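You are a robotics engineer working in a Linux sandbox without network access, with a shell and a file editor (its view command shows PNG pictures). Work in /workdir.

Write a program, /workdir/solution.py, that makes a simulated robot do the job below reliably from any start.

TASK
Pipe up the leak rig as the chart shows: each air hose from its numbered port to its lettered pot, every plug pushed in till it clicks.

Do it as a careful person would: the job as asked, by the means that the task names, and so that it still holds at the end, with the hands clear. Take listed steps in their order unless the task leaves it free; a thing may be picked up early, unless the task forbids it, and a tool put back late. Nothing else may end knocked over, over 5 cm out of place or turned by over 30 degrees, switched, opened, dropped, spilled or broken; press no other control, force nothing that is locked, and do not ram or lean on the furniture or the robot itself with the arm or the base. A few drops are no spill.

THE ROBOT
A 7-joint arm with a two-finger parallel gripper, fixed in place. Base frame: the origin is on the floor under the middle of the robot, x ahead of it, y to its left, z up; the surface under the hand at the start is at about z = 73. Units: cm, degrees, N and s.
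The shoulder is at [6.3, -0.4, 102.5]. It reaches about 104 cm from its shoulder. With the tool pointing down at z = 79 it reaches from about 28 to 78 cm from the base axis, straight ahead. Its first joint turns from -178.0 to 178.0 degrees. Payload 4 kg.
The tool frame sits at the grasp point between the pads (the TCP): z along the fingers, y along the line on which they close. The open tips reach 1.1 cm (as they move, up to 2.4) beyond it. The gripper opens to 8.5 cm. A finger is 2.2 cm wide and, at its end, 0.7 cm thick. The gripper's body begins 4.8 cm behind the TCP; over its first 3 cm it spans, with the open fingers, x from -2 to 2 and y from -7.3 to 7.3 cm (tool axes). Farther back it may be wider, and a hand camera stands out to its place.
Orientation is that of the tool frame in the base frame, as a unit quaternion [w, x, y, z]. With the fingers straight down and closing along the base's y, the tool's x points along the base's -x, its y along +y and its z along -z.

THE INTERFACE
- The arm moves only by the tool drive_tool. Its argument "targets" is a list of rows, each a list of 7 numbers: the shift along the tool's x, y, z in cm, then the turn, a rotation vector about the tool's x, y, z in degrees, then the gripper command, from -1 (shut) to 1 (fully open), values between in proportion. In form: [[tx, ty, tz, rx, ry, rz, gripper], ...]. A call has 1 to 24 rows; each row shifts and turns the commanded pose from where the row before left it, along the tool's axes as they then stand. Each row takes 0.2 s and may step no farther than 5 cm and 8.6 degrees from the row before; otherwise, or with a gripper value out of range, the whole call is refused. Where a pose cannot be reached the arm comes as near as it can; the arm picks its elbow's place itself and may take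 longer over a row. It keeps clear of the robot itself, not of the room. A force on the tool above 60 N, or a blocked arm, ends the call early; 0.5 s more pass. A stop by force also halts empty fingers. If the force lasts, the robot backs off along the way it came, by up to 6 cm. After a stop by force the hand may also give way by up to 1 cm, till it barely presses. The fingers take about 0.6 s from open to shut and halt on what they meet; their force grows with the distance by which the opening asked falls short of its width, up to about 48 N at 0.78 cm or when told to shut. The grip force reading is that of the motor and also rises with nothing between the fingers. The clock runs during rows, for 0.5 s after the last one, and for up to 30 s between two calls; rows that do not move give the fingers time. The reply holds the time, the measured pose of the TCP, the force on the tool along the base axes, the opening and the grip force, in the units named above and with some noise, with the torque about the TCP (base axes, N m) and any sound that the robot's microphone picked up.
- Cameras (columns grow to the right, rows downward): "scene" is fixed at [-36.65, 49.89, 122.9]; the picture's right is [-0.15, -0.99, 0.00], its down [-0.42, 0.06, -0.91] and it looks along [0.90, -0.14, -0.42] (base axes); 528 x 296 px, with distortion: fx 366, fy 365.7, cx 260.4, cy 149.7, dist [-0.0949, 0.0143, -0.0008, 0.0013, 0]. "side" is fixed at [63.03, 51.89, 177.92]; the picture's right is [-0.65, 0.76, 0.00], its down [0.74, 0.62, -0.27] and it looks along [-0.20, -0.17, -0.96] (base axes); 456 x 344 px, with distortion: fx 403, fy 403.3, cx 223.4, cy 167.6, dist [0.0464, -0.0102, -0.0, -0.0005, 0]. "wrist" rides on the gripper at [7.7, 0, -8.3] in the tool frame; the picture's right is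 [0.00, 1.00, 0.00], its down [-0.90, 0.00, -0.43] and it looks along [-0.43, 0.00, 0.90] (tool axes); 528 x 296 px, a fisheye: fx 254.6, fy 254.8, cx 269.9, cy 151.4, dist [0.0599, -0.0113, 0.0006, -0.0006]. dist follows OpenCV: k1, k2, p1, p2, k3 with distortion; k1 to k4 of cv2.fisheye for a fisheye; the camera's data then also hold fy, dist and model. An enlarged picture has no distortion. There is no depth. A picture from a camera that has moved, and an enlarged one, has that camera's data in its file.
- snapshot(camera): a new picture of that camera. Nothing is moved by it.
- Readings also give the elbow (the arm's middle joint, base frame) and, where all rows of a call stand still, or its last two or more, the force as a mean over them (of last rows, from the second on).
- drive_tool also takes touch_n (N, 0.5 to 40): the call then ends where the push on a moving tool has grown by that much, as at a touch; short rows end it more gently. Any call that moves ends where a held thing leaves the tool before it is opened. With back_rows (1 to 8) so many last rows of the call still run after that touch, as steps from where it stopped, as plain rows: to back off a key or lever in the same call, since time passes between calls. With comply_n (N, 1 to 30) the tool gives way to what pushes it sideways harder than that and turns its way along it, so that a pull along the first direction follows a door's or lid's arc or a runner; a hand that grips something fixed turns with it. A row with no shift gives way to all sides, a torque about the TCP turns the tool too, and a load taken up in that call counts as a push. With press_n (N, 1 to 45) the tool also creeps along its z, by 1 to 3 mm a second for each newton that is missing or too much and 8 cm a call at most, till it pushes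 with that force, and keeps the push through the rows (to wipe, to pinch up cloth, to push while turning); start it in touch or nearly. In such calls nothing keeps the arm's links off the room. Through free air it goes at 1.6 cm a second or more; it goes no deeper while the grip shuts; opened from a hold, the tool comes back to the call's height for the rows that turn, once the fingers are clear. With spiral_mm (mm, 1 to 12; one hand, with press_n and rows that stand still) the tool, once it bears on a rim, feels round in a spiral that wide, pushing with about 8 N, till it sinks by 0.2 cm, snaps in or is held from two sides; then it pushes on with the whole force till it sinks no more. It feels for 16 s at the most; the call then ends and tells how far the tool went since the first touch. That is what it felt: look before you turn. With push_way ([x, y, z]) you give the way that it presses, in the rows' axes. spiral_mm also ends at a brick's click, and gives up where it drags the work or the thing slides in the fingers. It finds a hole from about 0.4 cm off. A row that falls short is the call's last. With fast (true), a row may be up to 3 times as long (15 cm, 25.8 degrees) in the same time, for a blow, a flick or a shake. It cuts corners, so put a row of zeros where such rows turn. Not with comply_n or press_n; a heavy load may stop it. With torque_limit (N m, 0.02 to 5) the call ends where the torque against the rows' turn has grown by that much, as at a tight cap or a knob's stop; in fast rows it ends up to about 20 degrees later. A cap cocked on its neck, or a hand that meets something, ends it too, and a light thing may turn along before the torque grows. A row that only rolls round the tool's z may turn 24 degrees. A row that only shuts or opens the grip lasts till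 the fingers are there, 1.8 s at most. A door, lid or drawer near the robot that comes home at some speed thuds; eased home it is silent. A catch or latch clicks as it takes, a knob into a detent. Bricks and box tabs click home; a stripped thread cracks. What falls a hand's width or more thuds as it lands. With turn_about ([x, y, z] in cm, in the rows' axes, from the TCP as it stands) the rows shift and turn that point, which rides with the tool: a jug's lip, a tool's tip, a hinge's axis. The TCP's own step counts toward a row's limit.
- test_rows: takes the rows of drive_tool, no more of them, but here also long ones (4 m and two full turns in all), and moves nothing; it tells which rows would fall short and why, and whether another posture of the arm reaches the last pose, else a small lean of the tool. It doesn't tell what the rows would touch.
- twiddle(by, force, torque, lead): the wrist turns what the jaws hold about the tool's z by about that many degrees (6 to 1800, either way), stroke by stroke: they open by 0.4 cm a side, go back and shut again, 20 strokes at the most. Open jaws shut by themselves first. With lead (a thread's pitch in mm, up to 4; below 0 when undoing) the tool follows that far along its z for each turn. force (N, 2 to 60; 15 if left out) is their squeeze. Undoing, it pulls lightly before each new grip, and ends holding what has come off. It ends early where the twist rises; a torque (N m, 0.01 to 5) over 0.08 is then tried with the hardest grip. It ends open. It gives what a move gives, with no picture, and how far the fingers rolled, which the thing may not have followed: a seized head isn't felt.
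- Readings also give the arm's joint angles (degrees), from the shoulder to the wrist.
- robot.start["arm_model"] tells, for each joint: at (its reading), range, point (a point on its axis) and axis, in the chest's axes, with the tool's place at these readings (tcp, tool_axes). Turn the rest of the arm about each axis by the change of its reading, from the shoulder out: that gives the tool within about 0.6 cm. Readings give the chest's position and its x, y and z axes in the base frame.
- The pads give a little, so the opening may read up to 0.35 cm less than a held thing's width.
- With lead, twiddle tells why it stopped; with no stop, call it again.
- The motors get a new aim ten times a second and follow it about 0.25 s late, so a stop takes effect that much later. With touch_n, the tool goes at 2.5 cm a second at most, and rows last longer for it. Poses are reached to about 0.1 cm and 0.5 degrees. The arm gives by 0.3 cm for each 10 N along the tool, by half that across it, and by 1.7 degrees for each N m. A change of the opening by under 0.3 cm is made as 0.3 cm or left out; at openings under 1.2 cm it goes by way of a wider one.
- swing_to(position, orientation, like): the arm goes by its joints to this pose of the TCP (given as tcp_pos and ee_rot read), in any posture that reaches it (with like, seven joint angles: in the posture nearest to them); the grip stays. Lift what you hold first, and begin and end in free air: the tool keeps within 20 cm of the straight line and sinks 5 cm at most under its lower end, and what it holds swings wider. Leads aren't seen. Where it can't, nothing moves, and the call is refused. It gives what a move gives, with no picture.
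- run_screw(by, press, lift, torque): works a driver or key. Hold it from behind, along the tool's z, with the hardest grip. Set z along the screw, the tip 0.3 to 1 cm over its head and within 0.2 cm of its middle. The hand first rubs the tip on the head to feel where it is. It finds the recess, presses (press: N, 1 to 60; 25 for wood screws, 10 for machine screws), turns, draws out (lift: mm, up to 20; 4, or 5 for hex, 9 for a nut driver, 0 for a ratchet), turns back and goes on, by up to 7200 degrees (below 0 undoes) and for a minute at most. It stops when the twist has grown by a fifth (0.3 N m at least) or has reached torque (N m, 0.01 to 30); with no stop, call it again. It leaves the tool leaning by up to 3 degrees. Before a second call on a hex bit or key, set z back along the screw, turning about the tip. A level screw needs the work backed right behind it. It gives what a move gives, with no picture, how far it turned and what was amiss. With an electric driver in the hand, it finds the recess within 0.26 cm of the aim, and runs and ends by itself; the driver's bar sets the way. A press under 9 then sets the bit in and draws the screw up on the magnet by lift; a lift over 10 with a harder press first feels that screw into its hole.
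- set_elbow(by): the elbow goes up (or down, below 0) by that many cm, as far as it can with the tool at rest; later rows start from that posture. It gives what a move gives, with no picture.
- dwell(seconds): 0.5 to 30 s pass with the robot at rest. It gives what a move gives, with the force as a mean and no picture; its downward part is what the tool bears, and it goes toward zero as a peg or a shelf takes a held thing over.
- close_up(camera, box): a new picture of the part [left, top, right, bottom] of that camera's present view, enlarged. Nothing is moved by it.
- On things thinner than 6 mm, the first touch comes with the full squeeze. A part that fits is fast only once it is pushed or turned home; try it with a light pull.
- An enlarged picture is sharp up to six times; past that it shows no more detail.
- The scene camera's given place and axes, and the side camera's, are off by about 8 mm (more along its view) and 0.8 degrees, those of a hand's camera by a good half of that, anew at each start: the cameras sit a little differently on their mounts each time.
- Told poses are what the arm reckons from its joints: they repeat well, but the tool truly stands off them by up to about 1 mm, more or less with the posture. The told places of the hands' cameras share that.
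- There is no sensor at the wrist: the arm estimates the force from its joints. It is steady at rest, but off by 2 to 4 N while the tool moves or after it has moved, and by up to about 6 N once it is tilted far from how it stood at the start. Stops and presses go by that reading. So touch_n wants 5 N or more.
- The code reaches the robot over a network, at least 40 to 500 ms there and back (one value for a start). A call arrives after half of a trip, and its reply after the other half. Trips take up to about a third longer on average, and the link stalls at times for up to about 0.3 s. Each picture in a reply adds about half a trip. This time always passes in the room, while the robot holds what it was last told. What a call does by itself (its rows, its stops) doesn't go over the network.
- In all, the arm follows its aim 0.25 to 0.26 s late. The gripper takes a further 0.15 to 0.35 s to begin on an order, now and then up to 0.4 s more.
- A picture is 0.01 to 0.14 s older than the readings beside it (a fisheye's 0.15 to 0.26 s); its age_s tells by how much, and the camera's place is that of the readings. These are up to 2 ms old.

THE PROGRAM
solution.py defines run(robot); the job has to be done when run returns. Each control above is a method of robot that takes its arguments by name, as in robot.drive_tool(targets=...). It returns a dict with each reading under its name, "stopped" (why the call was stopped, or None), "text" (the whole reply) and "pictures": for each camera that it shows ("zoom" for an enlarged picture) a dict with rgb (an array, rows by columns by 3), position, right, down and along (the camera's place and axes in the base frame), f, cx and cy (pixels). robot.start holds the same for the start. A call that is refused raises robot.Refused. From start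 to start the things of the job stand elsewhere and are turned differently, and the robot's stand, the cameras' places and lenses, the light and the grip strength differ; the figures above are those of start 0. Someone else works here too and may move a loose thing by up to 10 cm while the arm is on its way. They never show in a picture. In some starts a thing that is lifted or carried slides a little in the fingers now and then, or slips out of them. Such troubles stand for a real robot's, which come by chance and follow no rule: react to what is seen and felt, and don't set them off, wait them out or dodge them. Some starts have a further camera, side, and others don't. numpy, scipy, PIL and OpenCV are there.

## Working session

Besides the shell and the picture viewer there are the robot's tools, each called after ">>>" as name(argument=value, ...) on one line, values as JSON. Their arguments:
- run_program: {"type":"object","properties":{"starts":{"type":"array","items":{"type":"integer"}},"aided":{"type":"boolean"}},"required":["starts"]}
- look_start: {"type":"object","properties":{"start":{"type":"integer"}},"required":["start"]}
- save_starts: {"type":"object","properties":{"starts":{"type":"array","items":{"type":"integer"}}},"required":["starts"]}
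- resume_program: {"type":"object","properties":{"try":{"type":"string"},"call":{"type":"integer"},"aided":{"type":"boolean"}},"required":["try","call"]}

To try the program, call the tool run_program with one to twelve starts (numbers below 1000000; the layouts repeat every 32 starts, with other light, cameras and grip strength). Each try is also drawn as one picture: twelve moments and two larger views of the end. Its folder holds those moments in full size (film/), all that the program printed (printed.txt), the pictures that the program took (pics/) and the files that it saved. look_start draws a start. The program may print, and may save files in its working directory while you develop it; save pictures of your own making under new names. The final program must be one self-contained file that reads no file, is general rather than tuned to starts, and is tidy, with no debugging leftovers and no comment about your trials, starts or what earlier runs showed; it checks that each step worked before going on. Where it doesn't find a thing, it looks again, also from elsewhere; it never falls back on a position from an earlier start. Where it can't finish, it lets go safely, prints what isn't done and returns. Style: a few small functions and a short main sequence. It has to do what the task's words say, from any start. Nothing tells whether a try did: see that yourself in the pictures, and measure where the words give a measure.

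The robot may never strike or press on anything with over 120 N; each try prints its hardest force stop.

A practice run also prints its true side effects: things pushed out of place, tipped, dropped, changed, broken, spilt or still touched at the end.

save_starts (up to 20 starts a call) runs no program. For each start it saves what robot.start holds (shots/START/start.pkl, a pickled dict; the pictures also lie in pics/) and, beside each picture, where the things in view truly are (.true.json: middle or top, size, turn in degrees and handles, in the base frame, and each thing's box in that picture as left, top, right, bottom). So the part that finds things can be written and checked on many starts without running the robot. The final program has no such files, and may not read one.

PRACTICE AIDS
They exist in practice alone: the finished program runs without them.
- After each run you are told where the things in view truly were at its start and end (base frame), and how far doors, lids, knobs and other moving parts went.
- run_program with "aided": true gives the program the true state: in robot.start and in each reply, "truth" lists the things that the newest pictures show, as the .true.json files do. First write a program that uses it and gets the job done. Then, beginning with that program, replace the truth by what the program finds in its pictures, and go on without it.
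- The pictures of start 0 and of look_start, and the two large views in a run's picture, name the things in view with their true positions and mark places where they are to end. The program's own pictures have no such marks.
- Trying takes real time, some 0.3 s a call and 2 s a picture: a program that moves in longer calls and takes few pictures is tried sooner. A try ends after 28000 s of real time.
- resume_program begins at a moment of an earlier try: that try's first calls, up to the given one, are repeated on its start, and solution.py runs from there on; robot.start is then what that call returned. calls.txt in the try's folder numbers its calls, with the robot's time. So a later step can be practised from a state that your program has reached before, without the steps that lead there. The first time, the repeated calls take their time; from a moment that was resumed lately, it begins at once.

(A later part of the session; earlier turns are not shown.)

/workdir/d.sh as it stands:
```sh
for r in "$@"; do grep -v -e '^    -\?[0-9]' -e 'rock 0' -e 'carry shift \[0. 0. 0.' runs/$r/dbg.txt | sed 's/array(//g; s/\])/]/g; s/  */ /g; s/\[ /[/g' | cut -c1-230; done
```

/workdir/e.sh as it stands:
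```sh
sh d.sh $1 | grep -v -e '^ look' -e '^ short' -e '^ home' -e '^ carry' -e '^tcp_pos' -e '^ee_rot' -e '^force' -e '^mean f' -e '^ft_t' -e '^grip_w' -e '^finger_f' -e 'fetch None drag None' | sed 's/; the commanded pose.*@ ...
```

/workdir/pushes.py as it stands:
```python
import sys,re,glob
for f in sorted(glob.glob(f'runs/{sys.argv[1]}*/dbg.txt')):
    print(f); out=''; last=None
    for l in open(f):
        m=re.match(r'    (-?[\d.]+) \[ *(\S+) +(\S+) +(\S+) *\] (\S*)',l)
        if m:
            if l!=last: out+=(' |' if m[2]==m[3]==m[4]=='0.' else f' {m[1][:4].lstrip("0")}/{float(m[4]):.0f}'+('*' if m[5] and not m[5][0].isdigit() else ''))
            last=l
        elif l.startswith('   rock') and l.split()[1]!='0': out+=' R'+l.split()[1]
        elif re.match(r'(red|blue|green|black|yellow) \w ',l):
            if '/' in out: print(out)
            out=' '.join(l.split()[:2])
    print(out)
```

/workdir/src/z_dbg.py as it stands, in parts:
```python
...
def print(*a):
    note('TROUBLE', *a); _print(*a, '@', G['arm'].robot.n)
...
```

>>> run_program(starts=[2048,2050,2052,2054,2055,2056,2059,2060,2061,2063,2070,2074])

```text
start 2048: the program ran to its end; ended at 1593 s after 1029 calls; force stops 0; side effects: none; picture: runs/032_start2048/film.png
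truly, at the start (base frame, cm): air hose middle [21.2, 58.3, 73.3]; hose plug middle [24.6, 49.2, 73.7], turned 48.0 degrees; hose plug middle [28.2, 51.6, 73.7], turned 57.0 degrees; air hose middle [65.4, 17.0, 73.3]; hose plug middle [56.2, 20.2, 73.7], turned -134.0 degrees; hose plug middle [58.5, 23.9, 73.7], turned 91.0 degrees; air hose middle [23.5, 65.1, 73.3]; hose plug middle [29.4, 57.5, 73.7], turned 83.0 degrees; hose plug middle [32.2, 60.9, 73.7], turned -158.0 degrees; air hose middle [81.0, 27.7, 73.3]; hose plug middle [71.6, 30.0, 73.7], turned -169.0 degrees; hose plug middle [73.6, 33.9, 73.7], turned 75.0 degrees; air hose middle [30.7, 70.4, 73.3]; hose plug middle [35.8, 62.2, 73.7], turned 83.0 degrees; hose plug middle [38.9, 65.3, 73.7], turned 162.0 degrees
truly, at the end (base frame, cm): air hose middle [42.4, 43.8, 82.3]; hose plug middle [33.9, 45.3, 78.1], turned -169.0 degrees; hose plug middle [47.4, 50.2, 80.1], turned -118.0 degrees; air hose middle [46.9, 39.0, 81.0]; hose plug middle [55.8, 41.7, 80.1], turned -51.0 degrees; hose plug middle [38.2, 41.0, 78.1], turned -142.0 degrees; air hose middle [40.2, 46.4, 82.6]; hose plug middle [43.1, 54.4, 80.1], turned -112.0 degrees; hose plug middle [42.4, 36.8, 78.1], turned -26.0 degrees; air hose middle [52.2, 36.4, 80.4]; hose plug middle [60.1, 37.5, 80.1], turned -36.0 degrees; hose plug middle [46.7, 32.6, 78.1], turned 26.0 degrees; air hose middle [49.9, 37.8, 80.7]; hose plug middle [50.9, 28.3, 78.2], turned -106.0 degrees; hose plug middle [51.6, 46.0, 80.1], turned -151.0 degrees; hose chart middle [55.4, 74.0, 86.3], turned -29.0 degrees
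all ten plugs are home @ 1029
seated D25C1BA3E4 goes 14 real 1924

start 2050: the program ran to its end; ended at 2390 s after 1360 calls; force stops 0; side effects: none; picture: runs/032_start2050/film.png
truly, at the start (base frame, cm): air hose middle [11.7, 47.6, 73.3]; hose plug middle [20.8, 44.3, 73.7], turned -103.0 degrees; hose plug middle [21.3, 48.6, 73.7], turned -100.0 degrees; air hose middle [64.6, 4.7, 73.3]; hose plug middle [57.1, 10.9, 73.7], turned -155.0 degrees; hose plug middle [60.6, 13.5, 73.7], turned 76.0 degrees; air hose middle [24.3, 53.1, 73.3]; hose plug middle [29.3, 44.8, 73.7], turned 145.0 degrees; hose plug middle [32.5, 47.9, 73.7], turned 130.0 degrees; air hose middle [71.1, 8.4, 73.3]; hose plug middle [65.0, 16.0, 73.7], turned 161.0 degrees; hose plug middle [68.9, 17.9, 73.7], turned 38.0 degrees; air hose middle [34.1, 64.4, 73.3]; hose plug middle [38.0, 55.5, 73.7], turned 72.0 degrees; hose plug middle [41.5, 58.1, 73.7], turned 124.0 degrees
truly, at the end (base frame, cm): air hose middle [39.9, 41.6, 85.7]; hose plug middle [47.4, 43.1, 80.1], turned 30.0 degrees; hose plug middle [34.0, 38.2, 78.1], turned -34.0 degrees; air hose middle [47.0, 31.6, 84.1]; hose plug middle [55.8, 34.7, 80.4], turned -71.0 degrees; hose plug middle [38.1, 33.9, 78.1], turned -113.0 degrees; air hose middle [41.2, 38.9, 83.8]; hose plug middle [43.1, 47.4, 80.1], turned -22.0 degrees; hose plug middle [42.4, 29.7, 78.1], turned 59.0 degrees; air hose middle [52.5, 28.7, 84.8]; hose plug middle [60.1, 30.4, 80.1], turned -31.0 degrees; hose plug middle [46.7, 25.5, 78.1], turned 64.0 degrees; air hose middle [50.6, 33.0, 82.0]; hose plug middle [50.9, 21.3, 78.1], turned 169.0 degrees; hose plug middle [51.6, 38.9, 80.1], turned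 -68.0 degrees; hose chart middle [56.3, 65.5, 86.3], turned -48.0 degrees
yellow hose, socket 2: the plug did not click @ 255
yellow hose, socket 2: the plug did not click @ 304
yellow hose, socket 2: the plug did not find the hole @ 451
yellow hose, socket 2: the hose caught on something @ 511
yellow hose, socket 2: the hose caught on something @ 550
all ten plugs are home @ 1360
seated D5C1BA3E42 goes 19 real 3246

start 2052: the program ran to its end; ended at 1346 s after 877 calls; force stops 0; side effects: none; picture: runs/032_start2052/film.png
truly, at the start (base frame, cm): air hose middle [13.0, 45.8, 73.3]; hose plug middle [18.4, 37.7, 73.7], turned 61.0 degrees; hose plug middle [21.4, 40.9, 73.7], turned 73.0 degrees; air hose middle [56.2, 0.4, 73.3]; hose plug middle [49.9, 7.8, 73.7], turned -165.0 degrees; hose plug middle [53.8, 9.9, 73.7], turned 61.0 degrees; air hose middle [16.0, 54.3, 73.3]; hose plug middle [21.9, 46.6, 73.7], turned 86.0 degrees; hose plug middle [24.7, 50.0, 73.7], turned 138.0 degrees; air hose middle [71.7, 14.3, 73.3]; hose plug middle [62.1, 15.7, 73.7], turned -163.0 degrees; hose plug middle [63.7, 19.8, 73.7], turned 81.0 degrees; air hose middle [27.0, 58.6, 73.3]; hose plug middle [32.4, 50.6, 73.7], turned 82.0 degrees; hose plug middle [35.4, 53.8, 73.7], turned 135.0 degrees
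truly, at the end (base frame, cm): air hose middle [34.8, 41.0, 84.4]; hose plug middle [30.4, 34.6, 78.1], turned -46.0 degrees; hose plug middle [43.8, 39.6, 80.1], turned 19.0 degrees; air hose middle [43.2, 27.4, 82.4]; hose plug middle [34.7, 30.4, 78.1], turned -29.0 degrees; hose plug middle [52.3, 31.1, 80.1], turned -72.0 degrees; air hose middle [41.5, 34.2, 82.7]; hose plug middle [39.6, 43.8, 80.1], turned 21.0 degrees; hose plug middle [38.9, 26.2, 78.1], turned 169.0 degrees; air hose middle [48.5, 28.3, 85.5]; hose plug middle [56.6, 26.9, 80.1], turned 70.0 degrees; hose plug middle [43.1, 21.9, 78.1], turned 47.0 degrees; air hose middle [46.7, 26.1, 83.2]; hose plug middle [48.1, 35.3, 80.1], turned 82.0 degrees; hose plug middle [47.4, 17.7, 78.1], turned -105.0 degrees; hose chart middle [47.5, 63.0, 86.3], turned -43.0 degrees
black hose, socket 5: a swing was stopped: the held thing left the tool; the commanded pose is now the measured one @ 258
all ten plugs are home @ 874
seated D25C1BA3E4 goes 11 real 1670

start 2054: the program ran to its end; ended at 1628 s after 991 calls; force stops 0; side effects: none; picture: runs/032_start2054/film.png
truly, at the start (base frame, cm): air hose middle [19.3, 59.7, 73.3]; hose plug middle [21.8, 50.4, 73.7], turned 43.0 degrees; hose plug middle [25.7, 52.5, 73.7], turned 55.0 degrees; air hose middle [62.5, 12.0, 73.3]; hose plug middle [53.8, 16.2, 73.7], turned -141.0 degrees; hose plug middle [56.5, 19.6, 73.7], turned 84.0 degrees; air hose middle [23.0, 68.0, 73.3]; hose plug middle [26.0, 58.8, 73.7], turned 67.0 degrees; hose plug middle [29.8, 61.1, 73.7], turned 119.0 degrees; air hose middle [77.4, 24.5, 73.3]; hose plug middle [70.8, 31.6, 73.7], turned 158.0 degrees; hose plug middle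 [74.6, 33.8, 73.7], turned 42.0 degrees; air hose middle [31.5, 69.5, 73.3]; hose plug middle [37.7, 62.1, 73.7], turned 89.0 degrees; hose plug middle [40.4, 65.6, 73.7], turned 142.0 degrees
truly, at the end (base frame, cm): air hose middle [42.7, 46.0, 81.5]; hose plug middle [33.9, 45.3, 78.1], turned -162.0 degrees; hose plug middle [47.4, 50.2, 80.1], turned -152.0 degrees; air hose middle [47.0, 38.6, 81.3]; hose plug middle [55.8, 41.7, 80.1], turned -54.0 degrees; hose plug middle [38.2, 41.0, 78.1], turned -131.0 degrees; air hose middle [41.4, 46.0, 82.8]; hose plug middle [43.1, 54.4, 80.1], turned -159.0 degrees; hose plug middle [42.4, 36.8, 78.1], turned -32.0 degrees; air hose middle [52.7, 36.4, 86.0]; hose plug middle [60.1, 37.5, 80.1], turned 49.0 degrees; hose plug middle [46.7, 32.5, 78.1], turned 55.0 degrees; air hose middle [50.1, 37.8, 80.8]; hose plug middle [50.9, 28.3, 78.1], turned -128.0 degrees; hose plug middle [51.6, 46.0, 80.1], turned -137.0 degrees; hose chart middle [58.0, 71.0, 86.3], turned -48.0 degrees
yellow hose, socket 2: a swing was stopped: the held thing left the tool; the commanded pose is now the measured one @ 179
all ten plugs are home @ 991
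seated D25C1BA3E4 goes 14 real 1914

start 2055: the program ran to its end; ended at 1596 s after 1035 calls; force stops 0; side effects: none; picture: runs/032_start2055/film.png
truly, at the start (base frame, cm): air hose middle [3.9, 62.9, 73.3]; hose plug middle [10.3, 55.6, 73.7], turned 69.0 degrees; hose plug middle [12.8, 59.2, 73.7], turned 81.0 degrees; air hose middle [56.4, 17.8, 73.3]; hose plug middle [48.7, 23.7, 73.7], turned -152.0 degrees; hose plug middle [52.1, 26.5, 73.7], turned 73.0 degrees; air hose middle [13.7, 69.5, 73.3]; hose plug middle [18.0, 60.8, 73.7], turned 75.0 degrees; hose plug middle [21.4, 63.5, 73.7], turned 127.0 degrees; air hose middle [63.3, 25.1, 73.3]; hose plug middle [56.5, 32.0, 73.7], turned 159.0 degrees; hose plug middle [60.2, 34.3, 73.7], turned 44.0 degrees; air hose middle [19.9, 73.9, 73.3]; hose plug middle [25.1, 65.8, 73.7], turned 81.0 degrees; hose plug middle [28.2, 68.9, 73.7], turned 134.0 degrees
truly, at the end (base frame, cm): air hose middle [31.6, 49.1, 82.3]; hose plug middle [23.4, 48.8, 78.2], turned -154.0 degrees; hose plug middle [36.7, 53.7, 80.1], turned -153.0 degrees; air hose middle [36.2, 43.7, 80.7]; hose plug middle [45.2, 45.3, 80.1], turned -52.0 degrees; hose plug middle [27.6, 44.6, 78.1], turned -154.0 degrees; air hose middle [33.1, 47.3, 81.8]; hose plug middle [32.5, 57.9, 80.1], turned -162.0 degrees; hose plug middle [31.8, 40.4, 78.1], turned -12.0 degrees; air hose middle [45.2, 36.0, 83.8]; hose plug middle [49.5, 41.0, 80.2], turned 20.0 degrees; hose plug middle [36.1, 36.1, 78.1], turned -20.0 degrees; air hose middle [40.9, 42.1, 82.3]; hose plug middle [40.3, 31.8, 78.1], turned 105.0 degrees; hose plug middle [41.0, 49.5, 80.1], turned -102.0 degrees; hose chart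 middle [48.4, 70.6, 86.3], turned -37.0 degrees
blue hose, socket 4: the fingers closed to 0.32 cm instead of 1.5 @ 957
all ten plugs are home @ 1035
seated D25C1BA3E4 goes 13 real 2108

start 2056: the program ran to its end; ended at 1837 s after 1187 calls; force stops 0; side effects: none; picture: runs/032_start2056/film.png
truly, at the start (base frame, cm): air hose middle [15.5, 62.5, 73.3]; hose plug middle [23.3, 56.7, 73.7], turned 81.0 degrees; hose plug middle [25.1, 60.7, 73.7], turned 93.0 degrees; air hose middle [61.8, 15.2, 73.3]; hose plug middle [53.7, 20.6, 73.7], turned -149.0 degrees; hose plug middle [56.9, 23.6, 73.7], turned 76.0 degrees; air hose middle [22.2, 74.4, 73.3]; hose plug middle [27.7, 66.4, 73.7], turned 83.0 degrees; hose plug middle [30.7, 69.6, 73.7], turned 136.0 degrees; air hose middle [75.5, 25.9, 73.3]; hose plug middle [68.1, 32.2, 73.7], turned 165.0 degrees; hose plug middle [71.6, 34.8, 73.7], turned 49.0 degrees; air hose middle [30.5, 78.8, 73.3]; hose plug middle [36.0, 70.8, 73.7], turned 83.0 degrees; hose plug middle [39.0, 74.0, 73.7], turned 136.0 degrees
truly, at the end (base frame, cm): air hose middle [41.8, 57.4, 81.2]; hose plug middle [33.9, 52.3, 78.1], turned -50.0 degrees; hose plug middle [47.4, 57.3, 80.1], turned -140.0 degrees; air hose middle [46.5, 45.9, 81.2]; hose plug middle [55.8, 48.8, 80.1], turned -35.0 degrees; hose plug middle [38.2, 48.1, 78.1], turned 167.0 degrees; air hose middle [40.3, 52.8, 85.9]; hose plug middle [43.1, 61.5, 80.1], turned -128.0 degrees; hose plug middle [42.4, 43.9, 78.1], turned -22.0 degrees; air hose middle [53.0, 43.5, 80.4]; hose plug middle [60.1, 44.6, 80.1], turned -32.0 degrees; hose plug middle [46.7, 39.6, 78.1], turned -3.0 degrees; air hose middle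 [50.0, 44.8, 80.9]; hose plug middle [50.9, 35.4, 78.1], turned -169.0 degrees; hose plug middle [51.6, 53.0, 80.1], turned -151.0 degrees; hose chart middle [63.5, 77.4, 86.3], turned -57.0 degrees
yellow hose, socket 2: the plug did not find the hole @ 260
green hose, socket A: the plug did not click @ 849
all ten plugs are home @ 1187
seated D25C1BA3E4 goes 15 real 2265

start 2059: the program ran to its end; ended at 2034 s after 1203 calls; force stops 0; side effects: none; picture: runs/032_start2059/film.png
truly, at the start (base frame, cm): air hose middle [19.9, 56.2, 73.3]; hose plug middle [28.5, 51.8, 73.7], turned 91.0 degrees; hose plug middle [29.6, 56.1, 73.7], turned 103.0 degrees; air hose middle [66.2, 12.3, 73.3]; hose plug middle [60.1, 20.0, 73.7], turned -167.0 degrees; hose plug middle [64.1, 21.9, 73.7], turned 54.0 degrees; air hose middle [26.4, 72.7, 73.3]; hose plug middle [29.7, 63.6, 73.7], turned 69.0 degrees; hose plug middle [33.4, 66.0, 73.7], turned 121.0 degrees; air hose middle [69.8, 21.8, 73.3]; hose plug middle [65.3, 30.4, 73.7], turned 150.0 degrees; hose plug middle [69.5, 31.5, 73.7], turned 27.0 degrees; air hose middle [34.1, 75.9, 73.3]; hose plug middle [37.9, 67.0, 73.7], turned 71.0 degrees; hose plug middle [41.4, 69.6, 73.7], turned 124.0 degrees
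truly, at the end (base frame, cm): air hose middle [45.9, 50.3, 81.2]; hose plug middle [37.5, 48.8, 78.1], turned -137.0 degrees; hose plug middle [50.9, 53.7, 80.1], turned -136.0 degrees; air hose middle [50.5, 42.3, 81.0]; hose plug middle [59.4, 45.3, 80.1], turned -45.0 degrees; hose plug middle [41.7, 44.6, 78.1], turned -140.0 degrees; air hose middle [45.5, 49.6, 82.3]; hose plug middle [46.7, 58.0, 80.1], turned -125.0 degrees; hose plug middle [46.0, 40.2, 78.1], turned -68.0 degrees; air hose middle [57.4, 36.9, 85.8]; hose plug middle [63.6, 41.0, 80.1], turned -36.0 degrees; hose plug middle [50.2, 36.1, 78.1], turned -21.0 degrees; air hose middle [53.9, 41.3, 80.8]; hose plug middle [54.4, 31.8, 78.1], turned -166.0 degrees; hose plug middle [55.2, 49.5, 80.1], turned -150.0 degrees; hose chart middle [61.0, 74.7, 86.3], turned -30.0 degrees
all ten plugs are home @ 1202
seated D25C1BA3E4 goes 14 real 2428

start 2060: the program ran to its end; ended at 1468 s after 886 calls; force stops 0; side effects: none; picture: runs/032_start2060/film.png
truly, at the start (base frame, cm): air hose middle [9.5, 55.3, 73.3]; hose plug middle [11.4, 45.8, 73.7], turned 39.0 degrees; hose plug middle [15.4, 47.6, 73.7], turned 51.0 degrees; air hose middle [56.8, 9.1, 73.3]; hose plug middle [48.4, 13.9, 73.7], turned -145.0 degrees; hose plug middle [51.4, 17.2, 73.7], turned 80.0 degrees; air hose middle [14.5, 61.7, 73.3]; hose plug middle [19.7, 53.5, 73.7], turned 81.0 degrees; hose plug middle [22.8, 56.6, 73.7], turned 134.0 degrees; air hose middle [69.3, 25.7, 73.3]; hose plug middle [60.3, 29.3, 73.7], turned -177.0 degrees; hose plug middle [62.9, 32.9, 73.7], turned 67.0 degrees; air hose middle [21.2, 64.7, 73.3]; hose plug middle [27.4, 57.2, 73.7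], turned 88.0 degrees; hose plug middle [30.0, 60.7, 73.7], turned 141.0 degrees
truly, at the end (base frame, cm): air hose middle [28.0, 46.7, 83.0]; hose plug middle [23.3, 41.7, 78.1], turned 17.0 degrees; hose plug middle [36.7, 46.7, 80.2], turned 177.0 degrees; air hose middle [35.3, 37.1, 81.4]; hose plug middle [45.2, 38.2, 80.1], turned -60.0 degrees; hose plug middle [27.6, 37.5, 78.1], turned 177.0 degrees; air hose middle [31.8, 41.3, 81.6]; hose plug middle [32.5, 50.9, 80.1], turned 136.0 degrees; hose plug middle [31.8, 33.2, 78.1], turned -81.0 degrees; air hose middle [43.5, 29.5, 83.2]; hose plug middle [49.5, 33.9, 80.1], turned 80.0 degrees; hose plug middle [36.1, 29.0, 78.1], turned -96.0 degrees; air hose middle [39.1, 33.8, 85.4]; hose plug middle [40.3, 24.8, 78.1], turned 155.0 degrees; hose plug middle [41.0, 42.4, 80.1], turned -81.0 degrees; hose chart middle [44.1, 68.3, 86.3], turned -46.0 degrees
all ten plugs are home @ 878
seated D25C1BA3E4 goes 11 real 1757

start 2061: the program ran to its end; ended at 4120 s after 2181 calls; force stops 0; side effects: none; picture: runs/032_start2061/film.png
truly, at the start (base frame, cm): air hose middle [9.8, 48.8, 73.3]; hose plug middle [15.3, 40.7, 73.7], turned 62.0 degrees; hose plug middle [18.3, 44.0, 73.7], turned 74.0 degrees; air hose middle [50.6, 2.8, 73.3]; hose plug middle [44.7, 10.6, 73.7], turned -172.0 degrees; hose plug middle [48.8, 12.4, 73.7], turned 49.0 degrees; air hose middle [16.6, 55.2, 73.3]; hose plug middle [21.7, 47.0, 73.7], turned 80.0 degrees; hose plug middle [24.8, 50.1, 73.7], turned 133.0 degrees; air hose middle [64.2, 13.4, 73.3]; hose plug middle [55.0, 16.5, 73.7], turned -174.0 degrees; hose plug middle [57.3, 20.2, 73.7], turned 71.0 degrees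; air hose middle [22.9, 67.8, 73.3]; hose plug middle [27.1, 59.1, 73.7], turned 74.0 degrees; hose plug middle [30.5, 61.8, 73.7], turned 126.0 degrees; hose chart middle [52.8, 62.3, 86.3], turned -44.0 degrees
truly, at the end (base frame, cm): air hose middle [35.3, 36.4, 84.0]; hose plug middle [40.3, 43.1, 80.1], turned 73.0 degrees; hose plug middle [26.9, 38.2, 78.1], turned 178.0 degrees; air hose middle [38.5, 33.6, 81.1]; hose plug middle [48.7, 34.7, 80.1], turned -41.0 degrees; hose plug middle [31.1, 34.0, 78.1], turned -3.0 degrees; air hose middle [33.0, 38.4, 85.2]; hose plug middle [36.1, 47.4, 80.1], turned -41.0 degrees; hose plug middle [35.3, 29.7, 78.1], turned -19.0 degrees; air hose middle [44.1, 30.4, 82.1]; hose plug middle [53.0, 30.4, 80.1], turned -52.0 degrees; hose plug middle [39.6, 25.5, 78.1], turned 108.0 degrees; air hose middle [40.7, 13.7, 75.0]; hose plug middle [43.8, 21.2, 78.3], turned 166.0 degrees; hose plug middle [39.6, 10.2, 60.0], turned 121.0 degrees; hose chart middle [52.8, 62.3, 86.3], turned -44.0 degrees
yellow hose, socket 2: the plug did not click @ 216
yellow hose, socket 2: the plug did not click @ 261
black hose, socket C: no loose plug shows @ 460
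black hose, socket C: no loose plug shows @ 561
black hose, socket C: the hose caught on something @ 601
black hose, socket C: the black plug can't be reached @ 712
black hose, socket C: the black plug can't be reached @ 740
black hose, socket C: the fingers closed to 1.48 cm instead of 0.44 @ 852
black hose, socket C: the black plug can't be reached @ 879
black hose, socket C: the hose caught on something @ 999
blue hose, socket 4: the fingers closed to 0.0 cm instead of 0.44 @ 1451
blue hose, socket 4: the plug is no longer where it was seen @ 1509
black hose, socket C: the fingers closed to 0.0 cm instead of 0.44 @ 1661
black hose, socket C: the black plug can't be reached @ 1767
black hose, socket C: the black plug can't be reached @ 1795
black hose, socket C: the black plug can't be reached @ 1898
black hose, socket C: the hose caught on something @ 1968
black hose, socket C: the black plug can't be reached @ 2079
black hose, socket C: the hose caught on something @ 2119
not done: no plug is home in C @ 2158
seated D251BA3E4 goes 31 real 3771

start 2063: the program ran to its end; ended at 1859 s after 1128 calls; force stops 0; side effects: none; picture: runs/032_start2063/film.png
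truly, at the start (base frame, cm): air hose middle [10.1, 53.6, 73.3]; hose plug middle [16.8, 46.5, 73.7], turned 71.0 degrees; hose plug middle [19.2, 50.2, 73.7], turned 83.0 degrees; air hose middle [60.1, 16.5, 73.5]; hose plug middle [50.4, 17.8, 73.7], turned -109.0 degrees; hose plug middle [51.9, 21.7, 73.7], turned -112.0 degrees; air hose middle [15.6, 59.9, 73.3]; hose plug middle [23.5, 54.3, 73.7], turned 103.0 degrees; hose plug middle [25.2, 58.4, 73.7], turned 156.0 degrees; air hose middle [65.7, 19.5, 73.4]; hose plug middle [58.8, 26.3, 73.8], turned -108.0 degrees; hose plug middle [62.5, 28.8, 73.7], turned -150.0 degrees; air hose middle [24.5, 73.0, 73.3]; hose plug middle [28.7, 64.2, 73.7], turned 74.0 degrees; hose plug middle [32.1, 66.9, 73.7], turned 126.0 degrees
truly, at the end (base frame, cm): air hose middle [35.5, 44.6, 82.1]; hose plug middle [26.9, 45.3, 78.1], turned -159.0 degrees; hose plug middle [40.3, 50.2, 80.1], turned -140.0 degrees; air hose middle [39.2, 38.2, 81.6]; hose plug middle [48.7, 41.7, 80.1], turned -60.0 degrees; hose plug middle [31.1, 41.0, 78.1], turned 116.0 degrees; air hose middle [34.4, 46.0, 82.7]; hose plug middle [36.0, 54.4, 80.1], turned -119.0 degrees; hose plug middle [35.3, 36.8, 78.1], turned -55.0 degrees; air hose middle [45.9, 35.2, 81.2]; hose plug middle [53.0, 37.5, 80.1], turned -144.0 degrees; hose plug middle [39.6, 32.5, 78.1], turned 7.0 degrees; air hose middle [42.1, 37.3, 83.3]; hose plug middle [43.8, 28.3, 78.1], turned 121.0 degrees; hose plug middle [44.6, 45.9, 80.3], turned -96.0 degrees
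blue hose, socket E: the plug did not click @ 858
blue hose, socket E: the plug did not click @ 909
blue hose, socket E: the plug did not click @ 963
all ten plugs are home @ 1128
seated D25C1BA3E4 goes 15 real 2315

start 2070: the program ran to its end; ended at 2389 s after 1165 calls; force stops 0; side effects: none; picture: runs/032_start2070/film.png
truly, at the start (base frame, cm): air hose middle [9.3, 60.8, 73.3]; hose plug middle [16.0, 53.8, 73.7], turned 71.0 degrees; hose plug middle [18.4, 57.5, 73.7], turned 85.0 degrees; air hose middle [59.1, 16.2, 73.3]; hose plug middle [50.3, 20.4, 73.7], turned -141.0 degrees; hose plug middle [53.1, 23.9, 73.7], turned 85.0 degrees; air hose middle [17.7, 63.0, 73.3]; hose plug middle [25.1, 56.8, 73.7], turned 110.0 degrees; hose plug middle [27.1, 60.7, 73.7], turned 145.0 degrees; air hose middle [65.5, 23.1, 73.3]; hose plug middle [59.6, 30.9, 73.7], turned 152.0 degrees; hose plug middle [63.6, 32.7, 73.7], turned 37.0 degrees; air hose middle [25.4, 76.5, 73.3]; hose plug middle [27.8, 67.2, 73.7], turned 63.0 degrees; hose plug middle [31.7, 69.2, 73.7], turned 116.0 degrees
truly, at the end (base frame, cm): air hose middle [37.8, 50.2, 87.2]; hose plug middle [30.4, 48.8, 78.1], turned -149.0 degrees; hose plug middle [43.8, 53.8, 80.1], turned -63.0 degrees; air hose middle [43.7, 42.4, 81.4]; hose plug middle [52.3, 45.3, 80.1], turned -31.0 degrees; hose plug middle [34.6, 44.6, 78.1], turned -113.0 degrees; air hose middle [36.9, 49.1, 83.6]; hose plug middle [39.6, 58.0, 80.1], turned 175.0 degrees; hose plug middle [38.9, 40.3, 78.1], turned -24.0 degrees; air hose middle [52.1, 35.8, 83.2]; hose plug middle [43.1, 36.1, 78.1], turned 120.0 degrees; hose plug middle [56.6, 41.0, 80.1], turned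 -37.0 degrees; air hose middle [46.3, 40.7, 84.8]; hose plug middle [47.4, 31.9, 78.1], turned 114.0 degrees; hose plug middle [48.1, 49.5, 80.1], turned -119.0 degrees; hose chart middle [52.0, 76.4, 86.3], turned -48.0 degrees
red hose, socket B: the fingers met something before they were round the plug @ 654
red hose, socket B: the fingers met something before they were round the plug @ 678
red hose, socket B: the plug slipped out of the fingers @ 744
all ten plugs are home @ 1165
seated D25C1BA3E4 goes 20 real 2595

start 2074: the program ran to its end; ended at 1668 s after 999 calls; force stops 0; side effects: none; picture: runs/032_start2074/film.png
truly, at the start (base frame, cm): air hose middle [24.3, 53.4, 73.3]; hose plug middle [29.7, 45.3, 73.7], turned 61.0 degrees; hose plug middle [32.7, 48.5, 73.7], turned 73.0 degrees; air hose middle [69.2, 11.7, 73.3]; hose plug middle [62.0, 18.3, 73.7], turned -158.0 degrees; hose plug middle [65.6, 20.8, 73.7], turned 67.0 degrees; air hose middle [30.2, 63.9, 73.5]; hose plug middle [34.8, 55.1, 73.7], turned -142.0 degrees; hose plug middle [37.3, 58.1, 73.7], turned -147.0 degrees; air hose middle [81.4, 22.5, 73.3]; hose plug middle [73.0, 27.4, 73.7], turned 175.0 degrees; hose plug middle [76.0, 30.6, 73.7], turned 59.0 degrees; air hose middle [34.9, 67.6, 73.5]; hose plug middle [42.2, 61.6, 73.8], turned 56.0 degrees; hose plug middle [44.1, 64.7, 73.7], turned 61.0 degrees
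truly, at the end (base frame, cm): air hose middle [49.2, 47.7, 80.8]; hose plug middle [41.0, 45.3, 78.1], turned -61.0 degrees; hose plug middle [54.5, 50.2, 80.1], turned -146.0 degrees; air hose middle [52.9, 38.7, 81.0]; hose plug middle [62.9, 41.7, 80.1], turned -36.0 degrees; hose plug middle [45.2, 41.0, 78.1], turned 137.0 degrees; air hose middle [46.7, 45.6, 84.4]; hose plug middle [50.2, 54.4, 80.1], turned -26.0 degrees; hose plug middle [49.5, 36.9, 78.2], turned -8.0 degrees; air hose middle [60.1, 36.1, 80.1]; hose plug middle [67.2, 37.5, 80.1], turned -4.0 degrees; hose plug middle [53.7, 32.5, 78.1], turned 10.0 degrees; air hose middle [56.5, 37.6, 81.2]; hose plug middle [58.0, 28.3, 78.1], turned -120.0 degrees; hose plug middle [58.7, 45.9, 80.1], turned -151.0 degrees; hose chart middle [68.3, 65.2, 86.3], turned -43.0 degrees
all ten plugs are home @ 999
seated D25C1BA3E4 goes 13 real 2108
```

```bash
cd /workdir; sh e.sh 032_start2061 | awk '/^black 5/{p=1} /^red 1/{p=0} p' | cut -c1-175 | head -70
```

```text
black 5 [([-26.02, 19.47, 0.75], [0.99, -0.11, 0.01], 0.98), ([-26.54, 15.12, 0.75], [0.99, -0.11, 0.01], 0.91)] (66, 3.4, 0.0, [0.4, -0.9], 1.0, 6.4, [83., 76., 15., 31., 4.,
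 lean [-0.82 -0.57 0. ] far end [32.27 -8.55 0.75] [73. 55. 0. 138. 103. 68. -13.] 3.3
 heard snap @ 431
== state 5 call 437 t=812 real=938
TROUBLE black hose, socket C: no loose plug shows
== state 6 call 465 t=871 real=984
TROUBLE black hose, socket C: no loose plug shows
== state 7 call 566 t=1071 real=1145
black C [] None
 fetch None drag (-70, 3.4, -0.01, [0.1, -1. ], 1.0, 0.9, [23., 29., -0., 114., -5., 34., 39.])
 lay at [26.74 -6.22 0.75] [0.92 -0.39 0. ] 0.9980771513209815 [22.77 39.07 0.01 109. 34.45 37.18 61.06]
TROUBLE black hose, socket C: the hose caught on something
== state 8 call 610 t=1162 real=1234
black C [] None
TROUBLE black hose, socket C: the black plug can't be reached
== state 9 call 717 t=1382 real=1408
black C [] None
TROUBLE black hose, socket C: the black plug can't be reached
== state 10 call 745 t=1441 real=1453
black C [] None
 fetch None drag (70, 3.4, -0.12, [0.3, -0.9], 1.0, 3.7, [42., 56., -18., 85., -17., 46., 96.])
TROUBLE black hose, socket C: the fingers closed to 1.48 cm instead of 0.44
== state 11 call 857 t=1668 real=1621
black C [] None
TROUBLE black hose, socket C: the black plug can't be reached
== state 12 call 884 t=1719 real=1657
black C [] None
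 fetch None drag (-90, 3.4, -0.39, [0.9, -0.5], 0.9, -1.2, [-23., 59., 0., 116., -59., 64., 149.])
 lay at [26.74 -6.22 0.75] [0.79 -0.61 0. ] 0.5710177358614899 [8.35 38.24 -0. 105.79 0.01 35.97 89.14]
TROUBLE black hose, socket C: the hose caught on something
== state 13 call 1026 t=1996 real=1900
```

```bash
cd /workdir && for s in 2050 2061 2063 2056; do python3 pushes.py 032_start$s | grep -v '\*' | cut -c1-330; done
```

```text
runs/032_start2050/dbg.txt
yellow 2 | .01/2 .13/3 .17/6 .25/8 .49/9 .5/11 .54/14 .54/14 .59/18 .6/25 .68/29 .69/34 .85/37 1.18/37 1.28/40 1.38/42 1.4/46 | .78/4 .66/6 .66/11 .66/15 .66/21 .67/26 .67/31 .68/36 .69/41 .73/46
yellow 2 | .48/0 .59/3 .52/5 .52/10 .52/11 .53/15 .53/23 .54/26 .54/33 .56/38 .57/43 .58/49
yellow 2 | -0.4/2 -0.4/5 -0.4/8 -0.4/12 | -0.3/1 -0.3/6 -0.3/9 -0.3/13 | -0.4/2 -0.4/6 -0.4/10 -0.4/13 | -0.3/3 -0.3/7 -0.3/10 -0.3/14 | -0.3/2 -0.3/6 -0.3/10 -0.3/13 | -0.3/3 -0.3/6 -0.3/10 -0.3/13 | -0.4/5 -0.4/8 -0.4/11 -0.4/15 | -0.3/4 -0.3/8 -0.3/12 -0.3/15 | -0.4/4 -0.4/7 -0.4/11 -0.4/15 | -0.2/3 -0.2/6 -0.2/10 -0.2/14 | -
runs/032_start2061/dbg.txt
yellow 2 | .05/-0 .2/1 .23/3 .34/7 .41/9 .54/10 .55/14 .56/14 .64/19 .74/23 .8/28 .79/34 1.08/37 1.09/40 1.15/46 | .79/2 .8/6 .66/9 .66/13 .67/20 .67/26 .67/31 .75/37 .76/42 .77/48
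yellow 2 | .52/-0 .71/-0 .91/1 1.08/1 1.29/2 1.45/1 1.64/1 1.88/2
black C
runs/032_start2063/dbg.txt
blue E | .0/2 .19/2 .27/4 .32/5 .36/8 .39/10 .46/12 .68/12 .68/13 .69/13 .73/18 .78/23 .82/24 .87/30 .92/33 1.1/35 1.26/37 1.35/39 1.44/42 1.45/47 | .42/2 .64/2 .8/3 .79/3 .8/5 .79/10 .79/12 .79/14 .79/17 .79/22 .82/27 .83/30 .83/34 .83/36 .85/42 .86/46
blue E | .49/-1 .67/-1 .82/-0 .83/4 .77/4 .77/6 .77/8 .77/12 .77/16 .77/22 .78/22 .78/26 .79/30 .8/34 .81/38 .82/44 .83/47
blue E | .45/1 .63/-0 .77/2 .79/5 .73/6 .72/10 .71/12 .71/15 .73/19 .73/22 .73/26 .74/29 .76/33 .78/37 .85/40 .85/44 .84/48
runs/032_start2056/dbg.txt
yellow 2 | -0.0/2 -0.0/6 -0.0/9 -0.0/12 | .0/2 -0.0/5 .0/9 .01/12 | -0.0/3 -0.0/7 -0.0/10 -0.0/13 | -0.0/2 -0.0/6 -0.0/9 -0.0/13 | -0.0/2 -0.0/6 -0.0/8 -0.0/10 -0.0/13 | .02/1 .02/4 .02/7 .02/10 .03/14 | .05/1 .05/4 .05/8 .06/10 .05/12 | .06/2 .07/5 .06/7 .06/9 .07/13 | .06/1 .06/5 .06/8 .05/10 .06/12
green A | .1/-0 .22/-0 .23/2 .35/3 .42/6 .46/8 .49/10 .51/10 .72/11 .73/13 .72/12 .76/16 .81/19 .8/22 .92/25 .93/28 .94/31 .95/34 1.07/36 1.34/35 1.53/36 1.55/41 | .63/-0 .67/2 .68/3 .63/3 .62/7 .62/8 .62/11 .62/12 .62/16 .63/20 .63/23 .63/26 .65/28 .66/32 .68/34 .68/37
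```

```bash
cd /workdir && cat > snaps.py <<'E'
import sys,re,glob
for f in sorted(sum([glob.glob(f'runs/{p}*/dbg.txt') for p in sys.argv[1:]],[])):
    out=[]
    for t in open(f).read().split('== state')[1:]:
        h=re.search(r'^(red|blue|green|black|yellow) (\w) ',t,re.M)
        R=re.findall(r'^    (-?[\d.]+) \[ *(\S+) +(\S+) +(\S+) *\] (\S*) (\S+)',t,re.M)
        if not R: continue
        s=[r for r in R if 'snap' in r[4]]
        out.append(f"{h[2]}:{float(s[0][3]):.0f}{'s' if float(s[0][5])<1.2 else ''}" if s else f"{h[2]}:{'S!' if 'heard snap' in t else '--'}")
    print(f.split('/')[1][-4:],*out)
E
python3 snaps.py 031 032; sh d.sh 032_start2050 | awk '/state 1 /{p=1} /state 5 /{p=0} p' | grep -v carry | cut -c1-170
```

```text
1008 D:19 2:27 5:23 C:20 1:24 B:23 A:20 3:16 E:21 4:32
1009 D:19 2:30 5:33 C:28 1:23 B:31 A:19 3:39 E:19 4:24
1011 D:32 2:-- 2:30 5:20 C:24 1:31 B:23 A:20 3:18 E:28 4:23
1012 D:33 5:26 C:18 1:25 B:37 A:22 3:19 E:18 4:24 2:22
1013 D:29 2:28 5:28 C:31 1:26 B:23 A:19 3:36 E:26 4:19
1015 D:25 2:23 5:26 C:24 1:16 B:21 A:22 3:26 E:31 4:17
1016 D:33 2:23 5:23 C:31 1:20 B:22 A:22 3:24 E:25 4:27
1017 D:24 2:32 5:22 C:19 1:16 B:22 A:19 3:17 E:20 4:32
1019 D:27 2:30 1:23 B:29 A:23 3:36 E:22 4:23
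1020 D:24 2:32 5:30 C:25 1:22 B:24 A:23 3:18 E:15 4:30
1022 D:34 2:28 5:26 C:18 1:32 B:38s A:21 3:20 E:-- E:17s 4:24
1023 D:27 2:20 5:19 C:23 1:17 B:25 A:21 3:30 E:20 4:23
2048 D:28 2:24 5:34 C:18 1:28 B:33 A:19 3:27 E:30 4:29
2050 D:24 2:-- 2:-- 2:-- 5:27 C:27 1:28 B:19 A:17 3:35 E:26 4:18 2:26
2052 D:27 2:38s 5:28 C:39 1:28 B:29 A:22 3:30 E:27 4:21
2054 D:32 2:25 5:27 C:24 1:18 B:22 A:30 3:22 E:15 4:22
2055 D:23 2:23s 5:23 C:23 1:32 B:21 A:22 3:36 E:36 4:19
2056 D:33 2:-- 2:24 5:29 C:24 1:30 B:31 A:-- A:39s 3:26 E:27 4:16
2059 D:29 2:33 5:32 C:32 1:27 B:19 A:35s 3:40 E:30s 4:33
2060 D:29 2:21 5:37 C:28 1:30 B:33 A:27 3:30 E:20 4:23
2061 D:24 2:-- 2:-- 2:25 5:27 1:21 B:17 A:24 3:20 E:29 4:23
2063 D:32 2:17 5:20 C:34s 1:21 B:16 A:16 3:26 E:-- E:-- E:-- E:24 4:22
2070 D:32 2:22 5:22 C:21 1:19 B:32 A:26 3:24 E:30 4:26
2074 D:18 2:21 5:33 C:31 1:28 B:33 A:33 3:32s E:22 4:19
== state 1 call 132 t=254 real=247
yellow 2 [([18.17, 6.2 , 0.95], [0.43, -0.89, -0.17], 1.0)] None
 fetch (-120, 3.4, -0.13, [0.6, -0.8], 1.0, 4.3, [-12., 57., -18., 94., -48., 35., 113.]) drag None
 look [0.03 0.03 -0.03] [-0.01 0. 0.03] 1.0 []
 short [-0.02 0. 0.01] [0.7 1.1 0.9]
 look [0.01 -0.04 -0.01] [-0.01 -0. 0.02] 1.0 []
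 look [-0.01 -0.03 0.08] [0.01 0.01 -0.01] 1.0 []
 lay at [23.44 -0.41 0.75] [0.79 -0.61 0. ] 1.8139709227906693 [-15.1 53.28 -18.84 83.06 -19.26 52.61 113.05]
== state 2 call 174 t=325 real=325
yellow 2 [([17.29, 8.84, 1.2 ], [0.5 , -0.75, -0.43], 1.0)] (50, 3.4, 0.12, [0.6, -0.8], 0.9, 5.3, [27., 67., 0., 47., 8., 80., -127.])
 fetch None drag None
 look [0.01 -0.03 -0.07] [0. 0. -0.] 0.94 []
 short [-0.03 0.03 0.05] [-0.1 -0.9 1.1]
 look [0.03 -0. -0.02] [-0. -0. 0.] 1.0 []
 look [-0.02 0.06 0.05] [-0.05 0. 0.06] 1.0 []
 lean [-0.91 0.42 0. ] far end [6. 13. 6.05] [67. 58. 0. 68. 29. 90. 33.] 1.2
 look [-0.06 -0.07 -0.06] [-0.01 -0. 0.01] 0.92 []
 !! drive_tool stopped in row 3: the force on the tool changed by as much as was asked; the commanded pose now lies on the row's line, as far along as the tool got @ 236
 !! drive_tool stopped in row 2: the force on the tool changed by as much as was asked; the commanded pose now lies on the row's line, as far along as the tool got @ 251
 !! drive_tool stopped in row 2: the force on the tool changed by as much as was asked; the commanded pose now lies on the row's line, as far along as the tool got @ 252
 !! drive_tool stopped in row 2: the force on the tool changed by as much as was asked; the commanded pose now lies on the row's line, as far along as the tool got @ 253
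 !! drive_tool stopped in row 2: the force on the tool changed by as much as was asked; the commanded pose now lies on the row's line, as far along as the tool got @ 254
TROUBLE yellow hose, socket 2: the plug did not click
 !! drive_tool stopped in row 2: the force on the tool changed by as much as was asked; the commanded pose now lies on the row's line, as far along as the tool got @ 258
 !! drive_tool stopped in row 2: the force on the tool changed by as much as was asked; the commanded pose now lies on the row's line, as far along as the tool got @ 259
 !! drive_tool stopped in row 2: the force on the tool changed by as much as was asked; the commanded pose now lies on the row's line, as far along as the tool got @ 260
== state 3 call 262 t=470 real=624
 standing [-0.12 -0.01 -0.22] [0.06 0.08 -1. ] 0.75
yellow 2 [([-6.12, -0.01, 5.43], [0.06, 0.08, -1. ], 0.75)] (35, 3.4, -0.1, [-0., -1.], 0.8, 2.2, [23., 39., 0., 121., -78., 34., -25.])
 short [0.01 0.02 0.07] [-1.2 0.5 1.3]
TROUBLE yellow hose, socket 2: the plug did not click
== state 4 call 309 t=560 real=741
 standing [-0.13 -0.04 -0.12] [0.07 0.02 -1. ] 0.83
yellow 2 [([-6.13, -0.04, 5.53], [0.07, 0.02, -1. ], 0.83)] (35, 3.4, 0.07, [-0.5, -0.8], 1.0, 4.6, [45., 63., 0., 57., -1., 94., -9.])
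 fetch None drag None
 look [0.01 0.04 -0.21] [-0.01 -0.02 0.01] 0.93 []
 short [-0. 0.04 0.01] [-1.5 -1.6 0.3]
 look [-0.1 -0.01 -0.26] [-0.01 -0.02 0.01] 0.91 []
 look [0.15 -0.05 -0.13] [-0.02 0.03 0.01] 1.0 []
 lean [-0.71 -0.71 0. ] far end [6. 13. 6.05] [48. 36. -26. 120. 79. 47. 44.] 0.6
 look [0.24 -0.14 -0.34] [0. 0.02 -0. ] 0.95 []
TROUBLE yellow hose, socket 2: the plug did not find the hole
 !! drive_tool stopped in row 4: the force on the tool changed by as much as was asked; the commanded pose now lies on the row's line, as far along as the tool got @ 464
 !! out of reach [45.9, 59.9, 1.6, 35.7, -3.1, 118.0, -7.9]
 !! out of reach [45.8, 58.8, 1.6, 36.6, -3.0, 117.1, -7.8]
```

```bash
cd /workdir && ls && wc -l src/*.py lib.py solution.py && cat build.sh
```

```text
ax.py
blk.py
build.sh
cal1.py
chk_cal.py
chk_chart.py
chk_col.py
chk_edge.py
chk_plan.py
chk_plug.py
chk_stage.py
close.pkl
d.sh
dbg7.py
dbg7b.py
dbgc.py
dbgp.py
dev.py
e.sh
e1.py
e2.py
e3.py
e4.py
e5.py
e6.py
e7.py
ed.py
feas.py
feas2.py
full.py
g1.py
g2.py
geo.py
k1.py
kin.py
land.py
land2.py
lg.py
lib.py
lib0.py
lib1.py
m2.py
mkres.py
mont.py
old
pics
pipe.py
pushes.py
runs
shape.py
shape2.py
shots
show.py
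snaps.py
solution.py
src
start0
stg.py
sv.py
t1.py
t10.py
t11.py
t12.py
t2.py
t3.py
t5.py
t6.py
t7.py
t8.py
t9.py
tcarry.py
tcarry2.py
tplan.py
track.py
v
v1.py
zhist.py
   284 src/a_base.py
   187 src/b_arm.py
   499 src/c_see.py
   200 src/d_plan.py
   359 src/e_act.py
    18 src/t_e1.py
    12 src/t_e2.py
    20 src/t_e3.py
     8 src/t_film.py
    22 src/t_force.py
     3 src/t_one.py
     1 src/t_p.py
     1 src/t_res.py
    33 src/t_survey.py
    75 src/z_dbg.py
  1517 lib.py
  1604 solution.py
  4843 total
cd /workdir; cat src/a_base.py src/b_arm.py src/c_see.py src/d_plan.py src/e_act.py > full.py
grep -v '^ *note(' full.py > lib.py; cat full.py src/z_dbg.py $@ > solution.py; python3 -c "import solution, lib"
```

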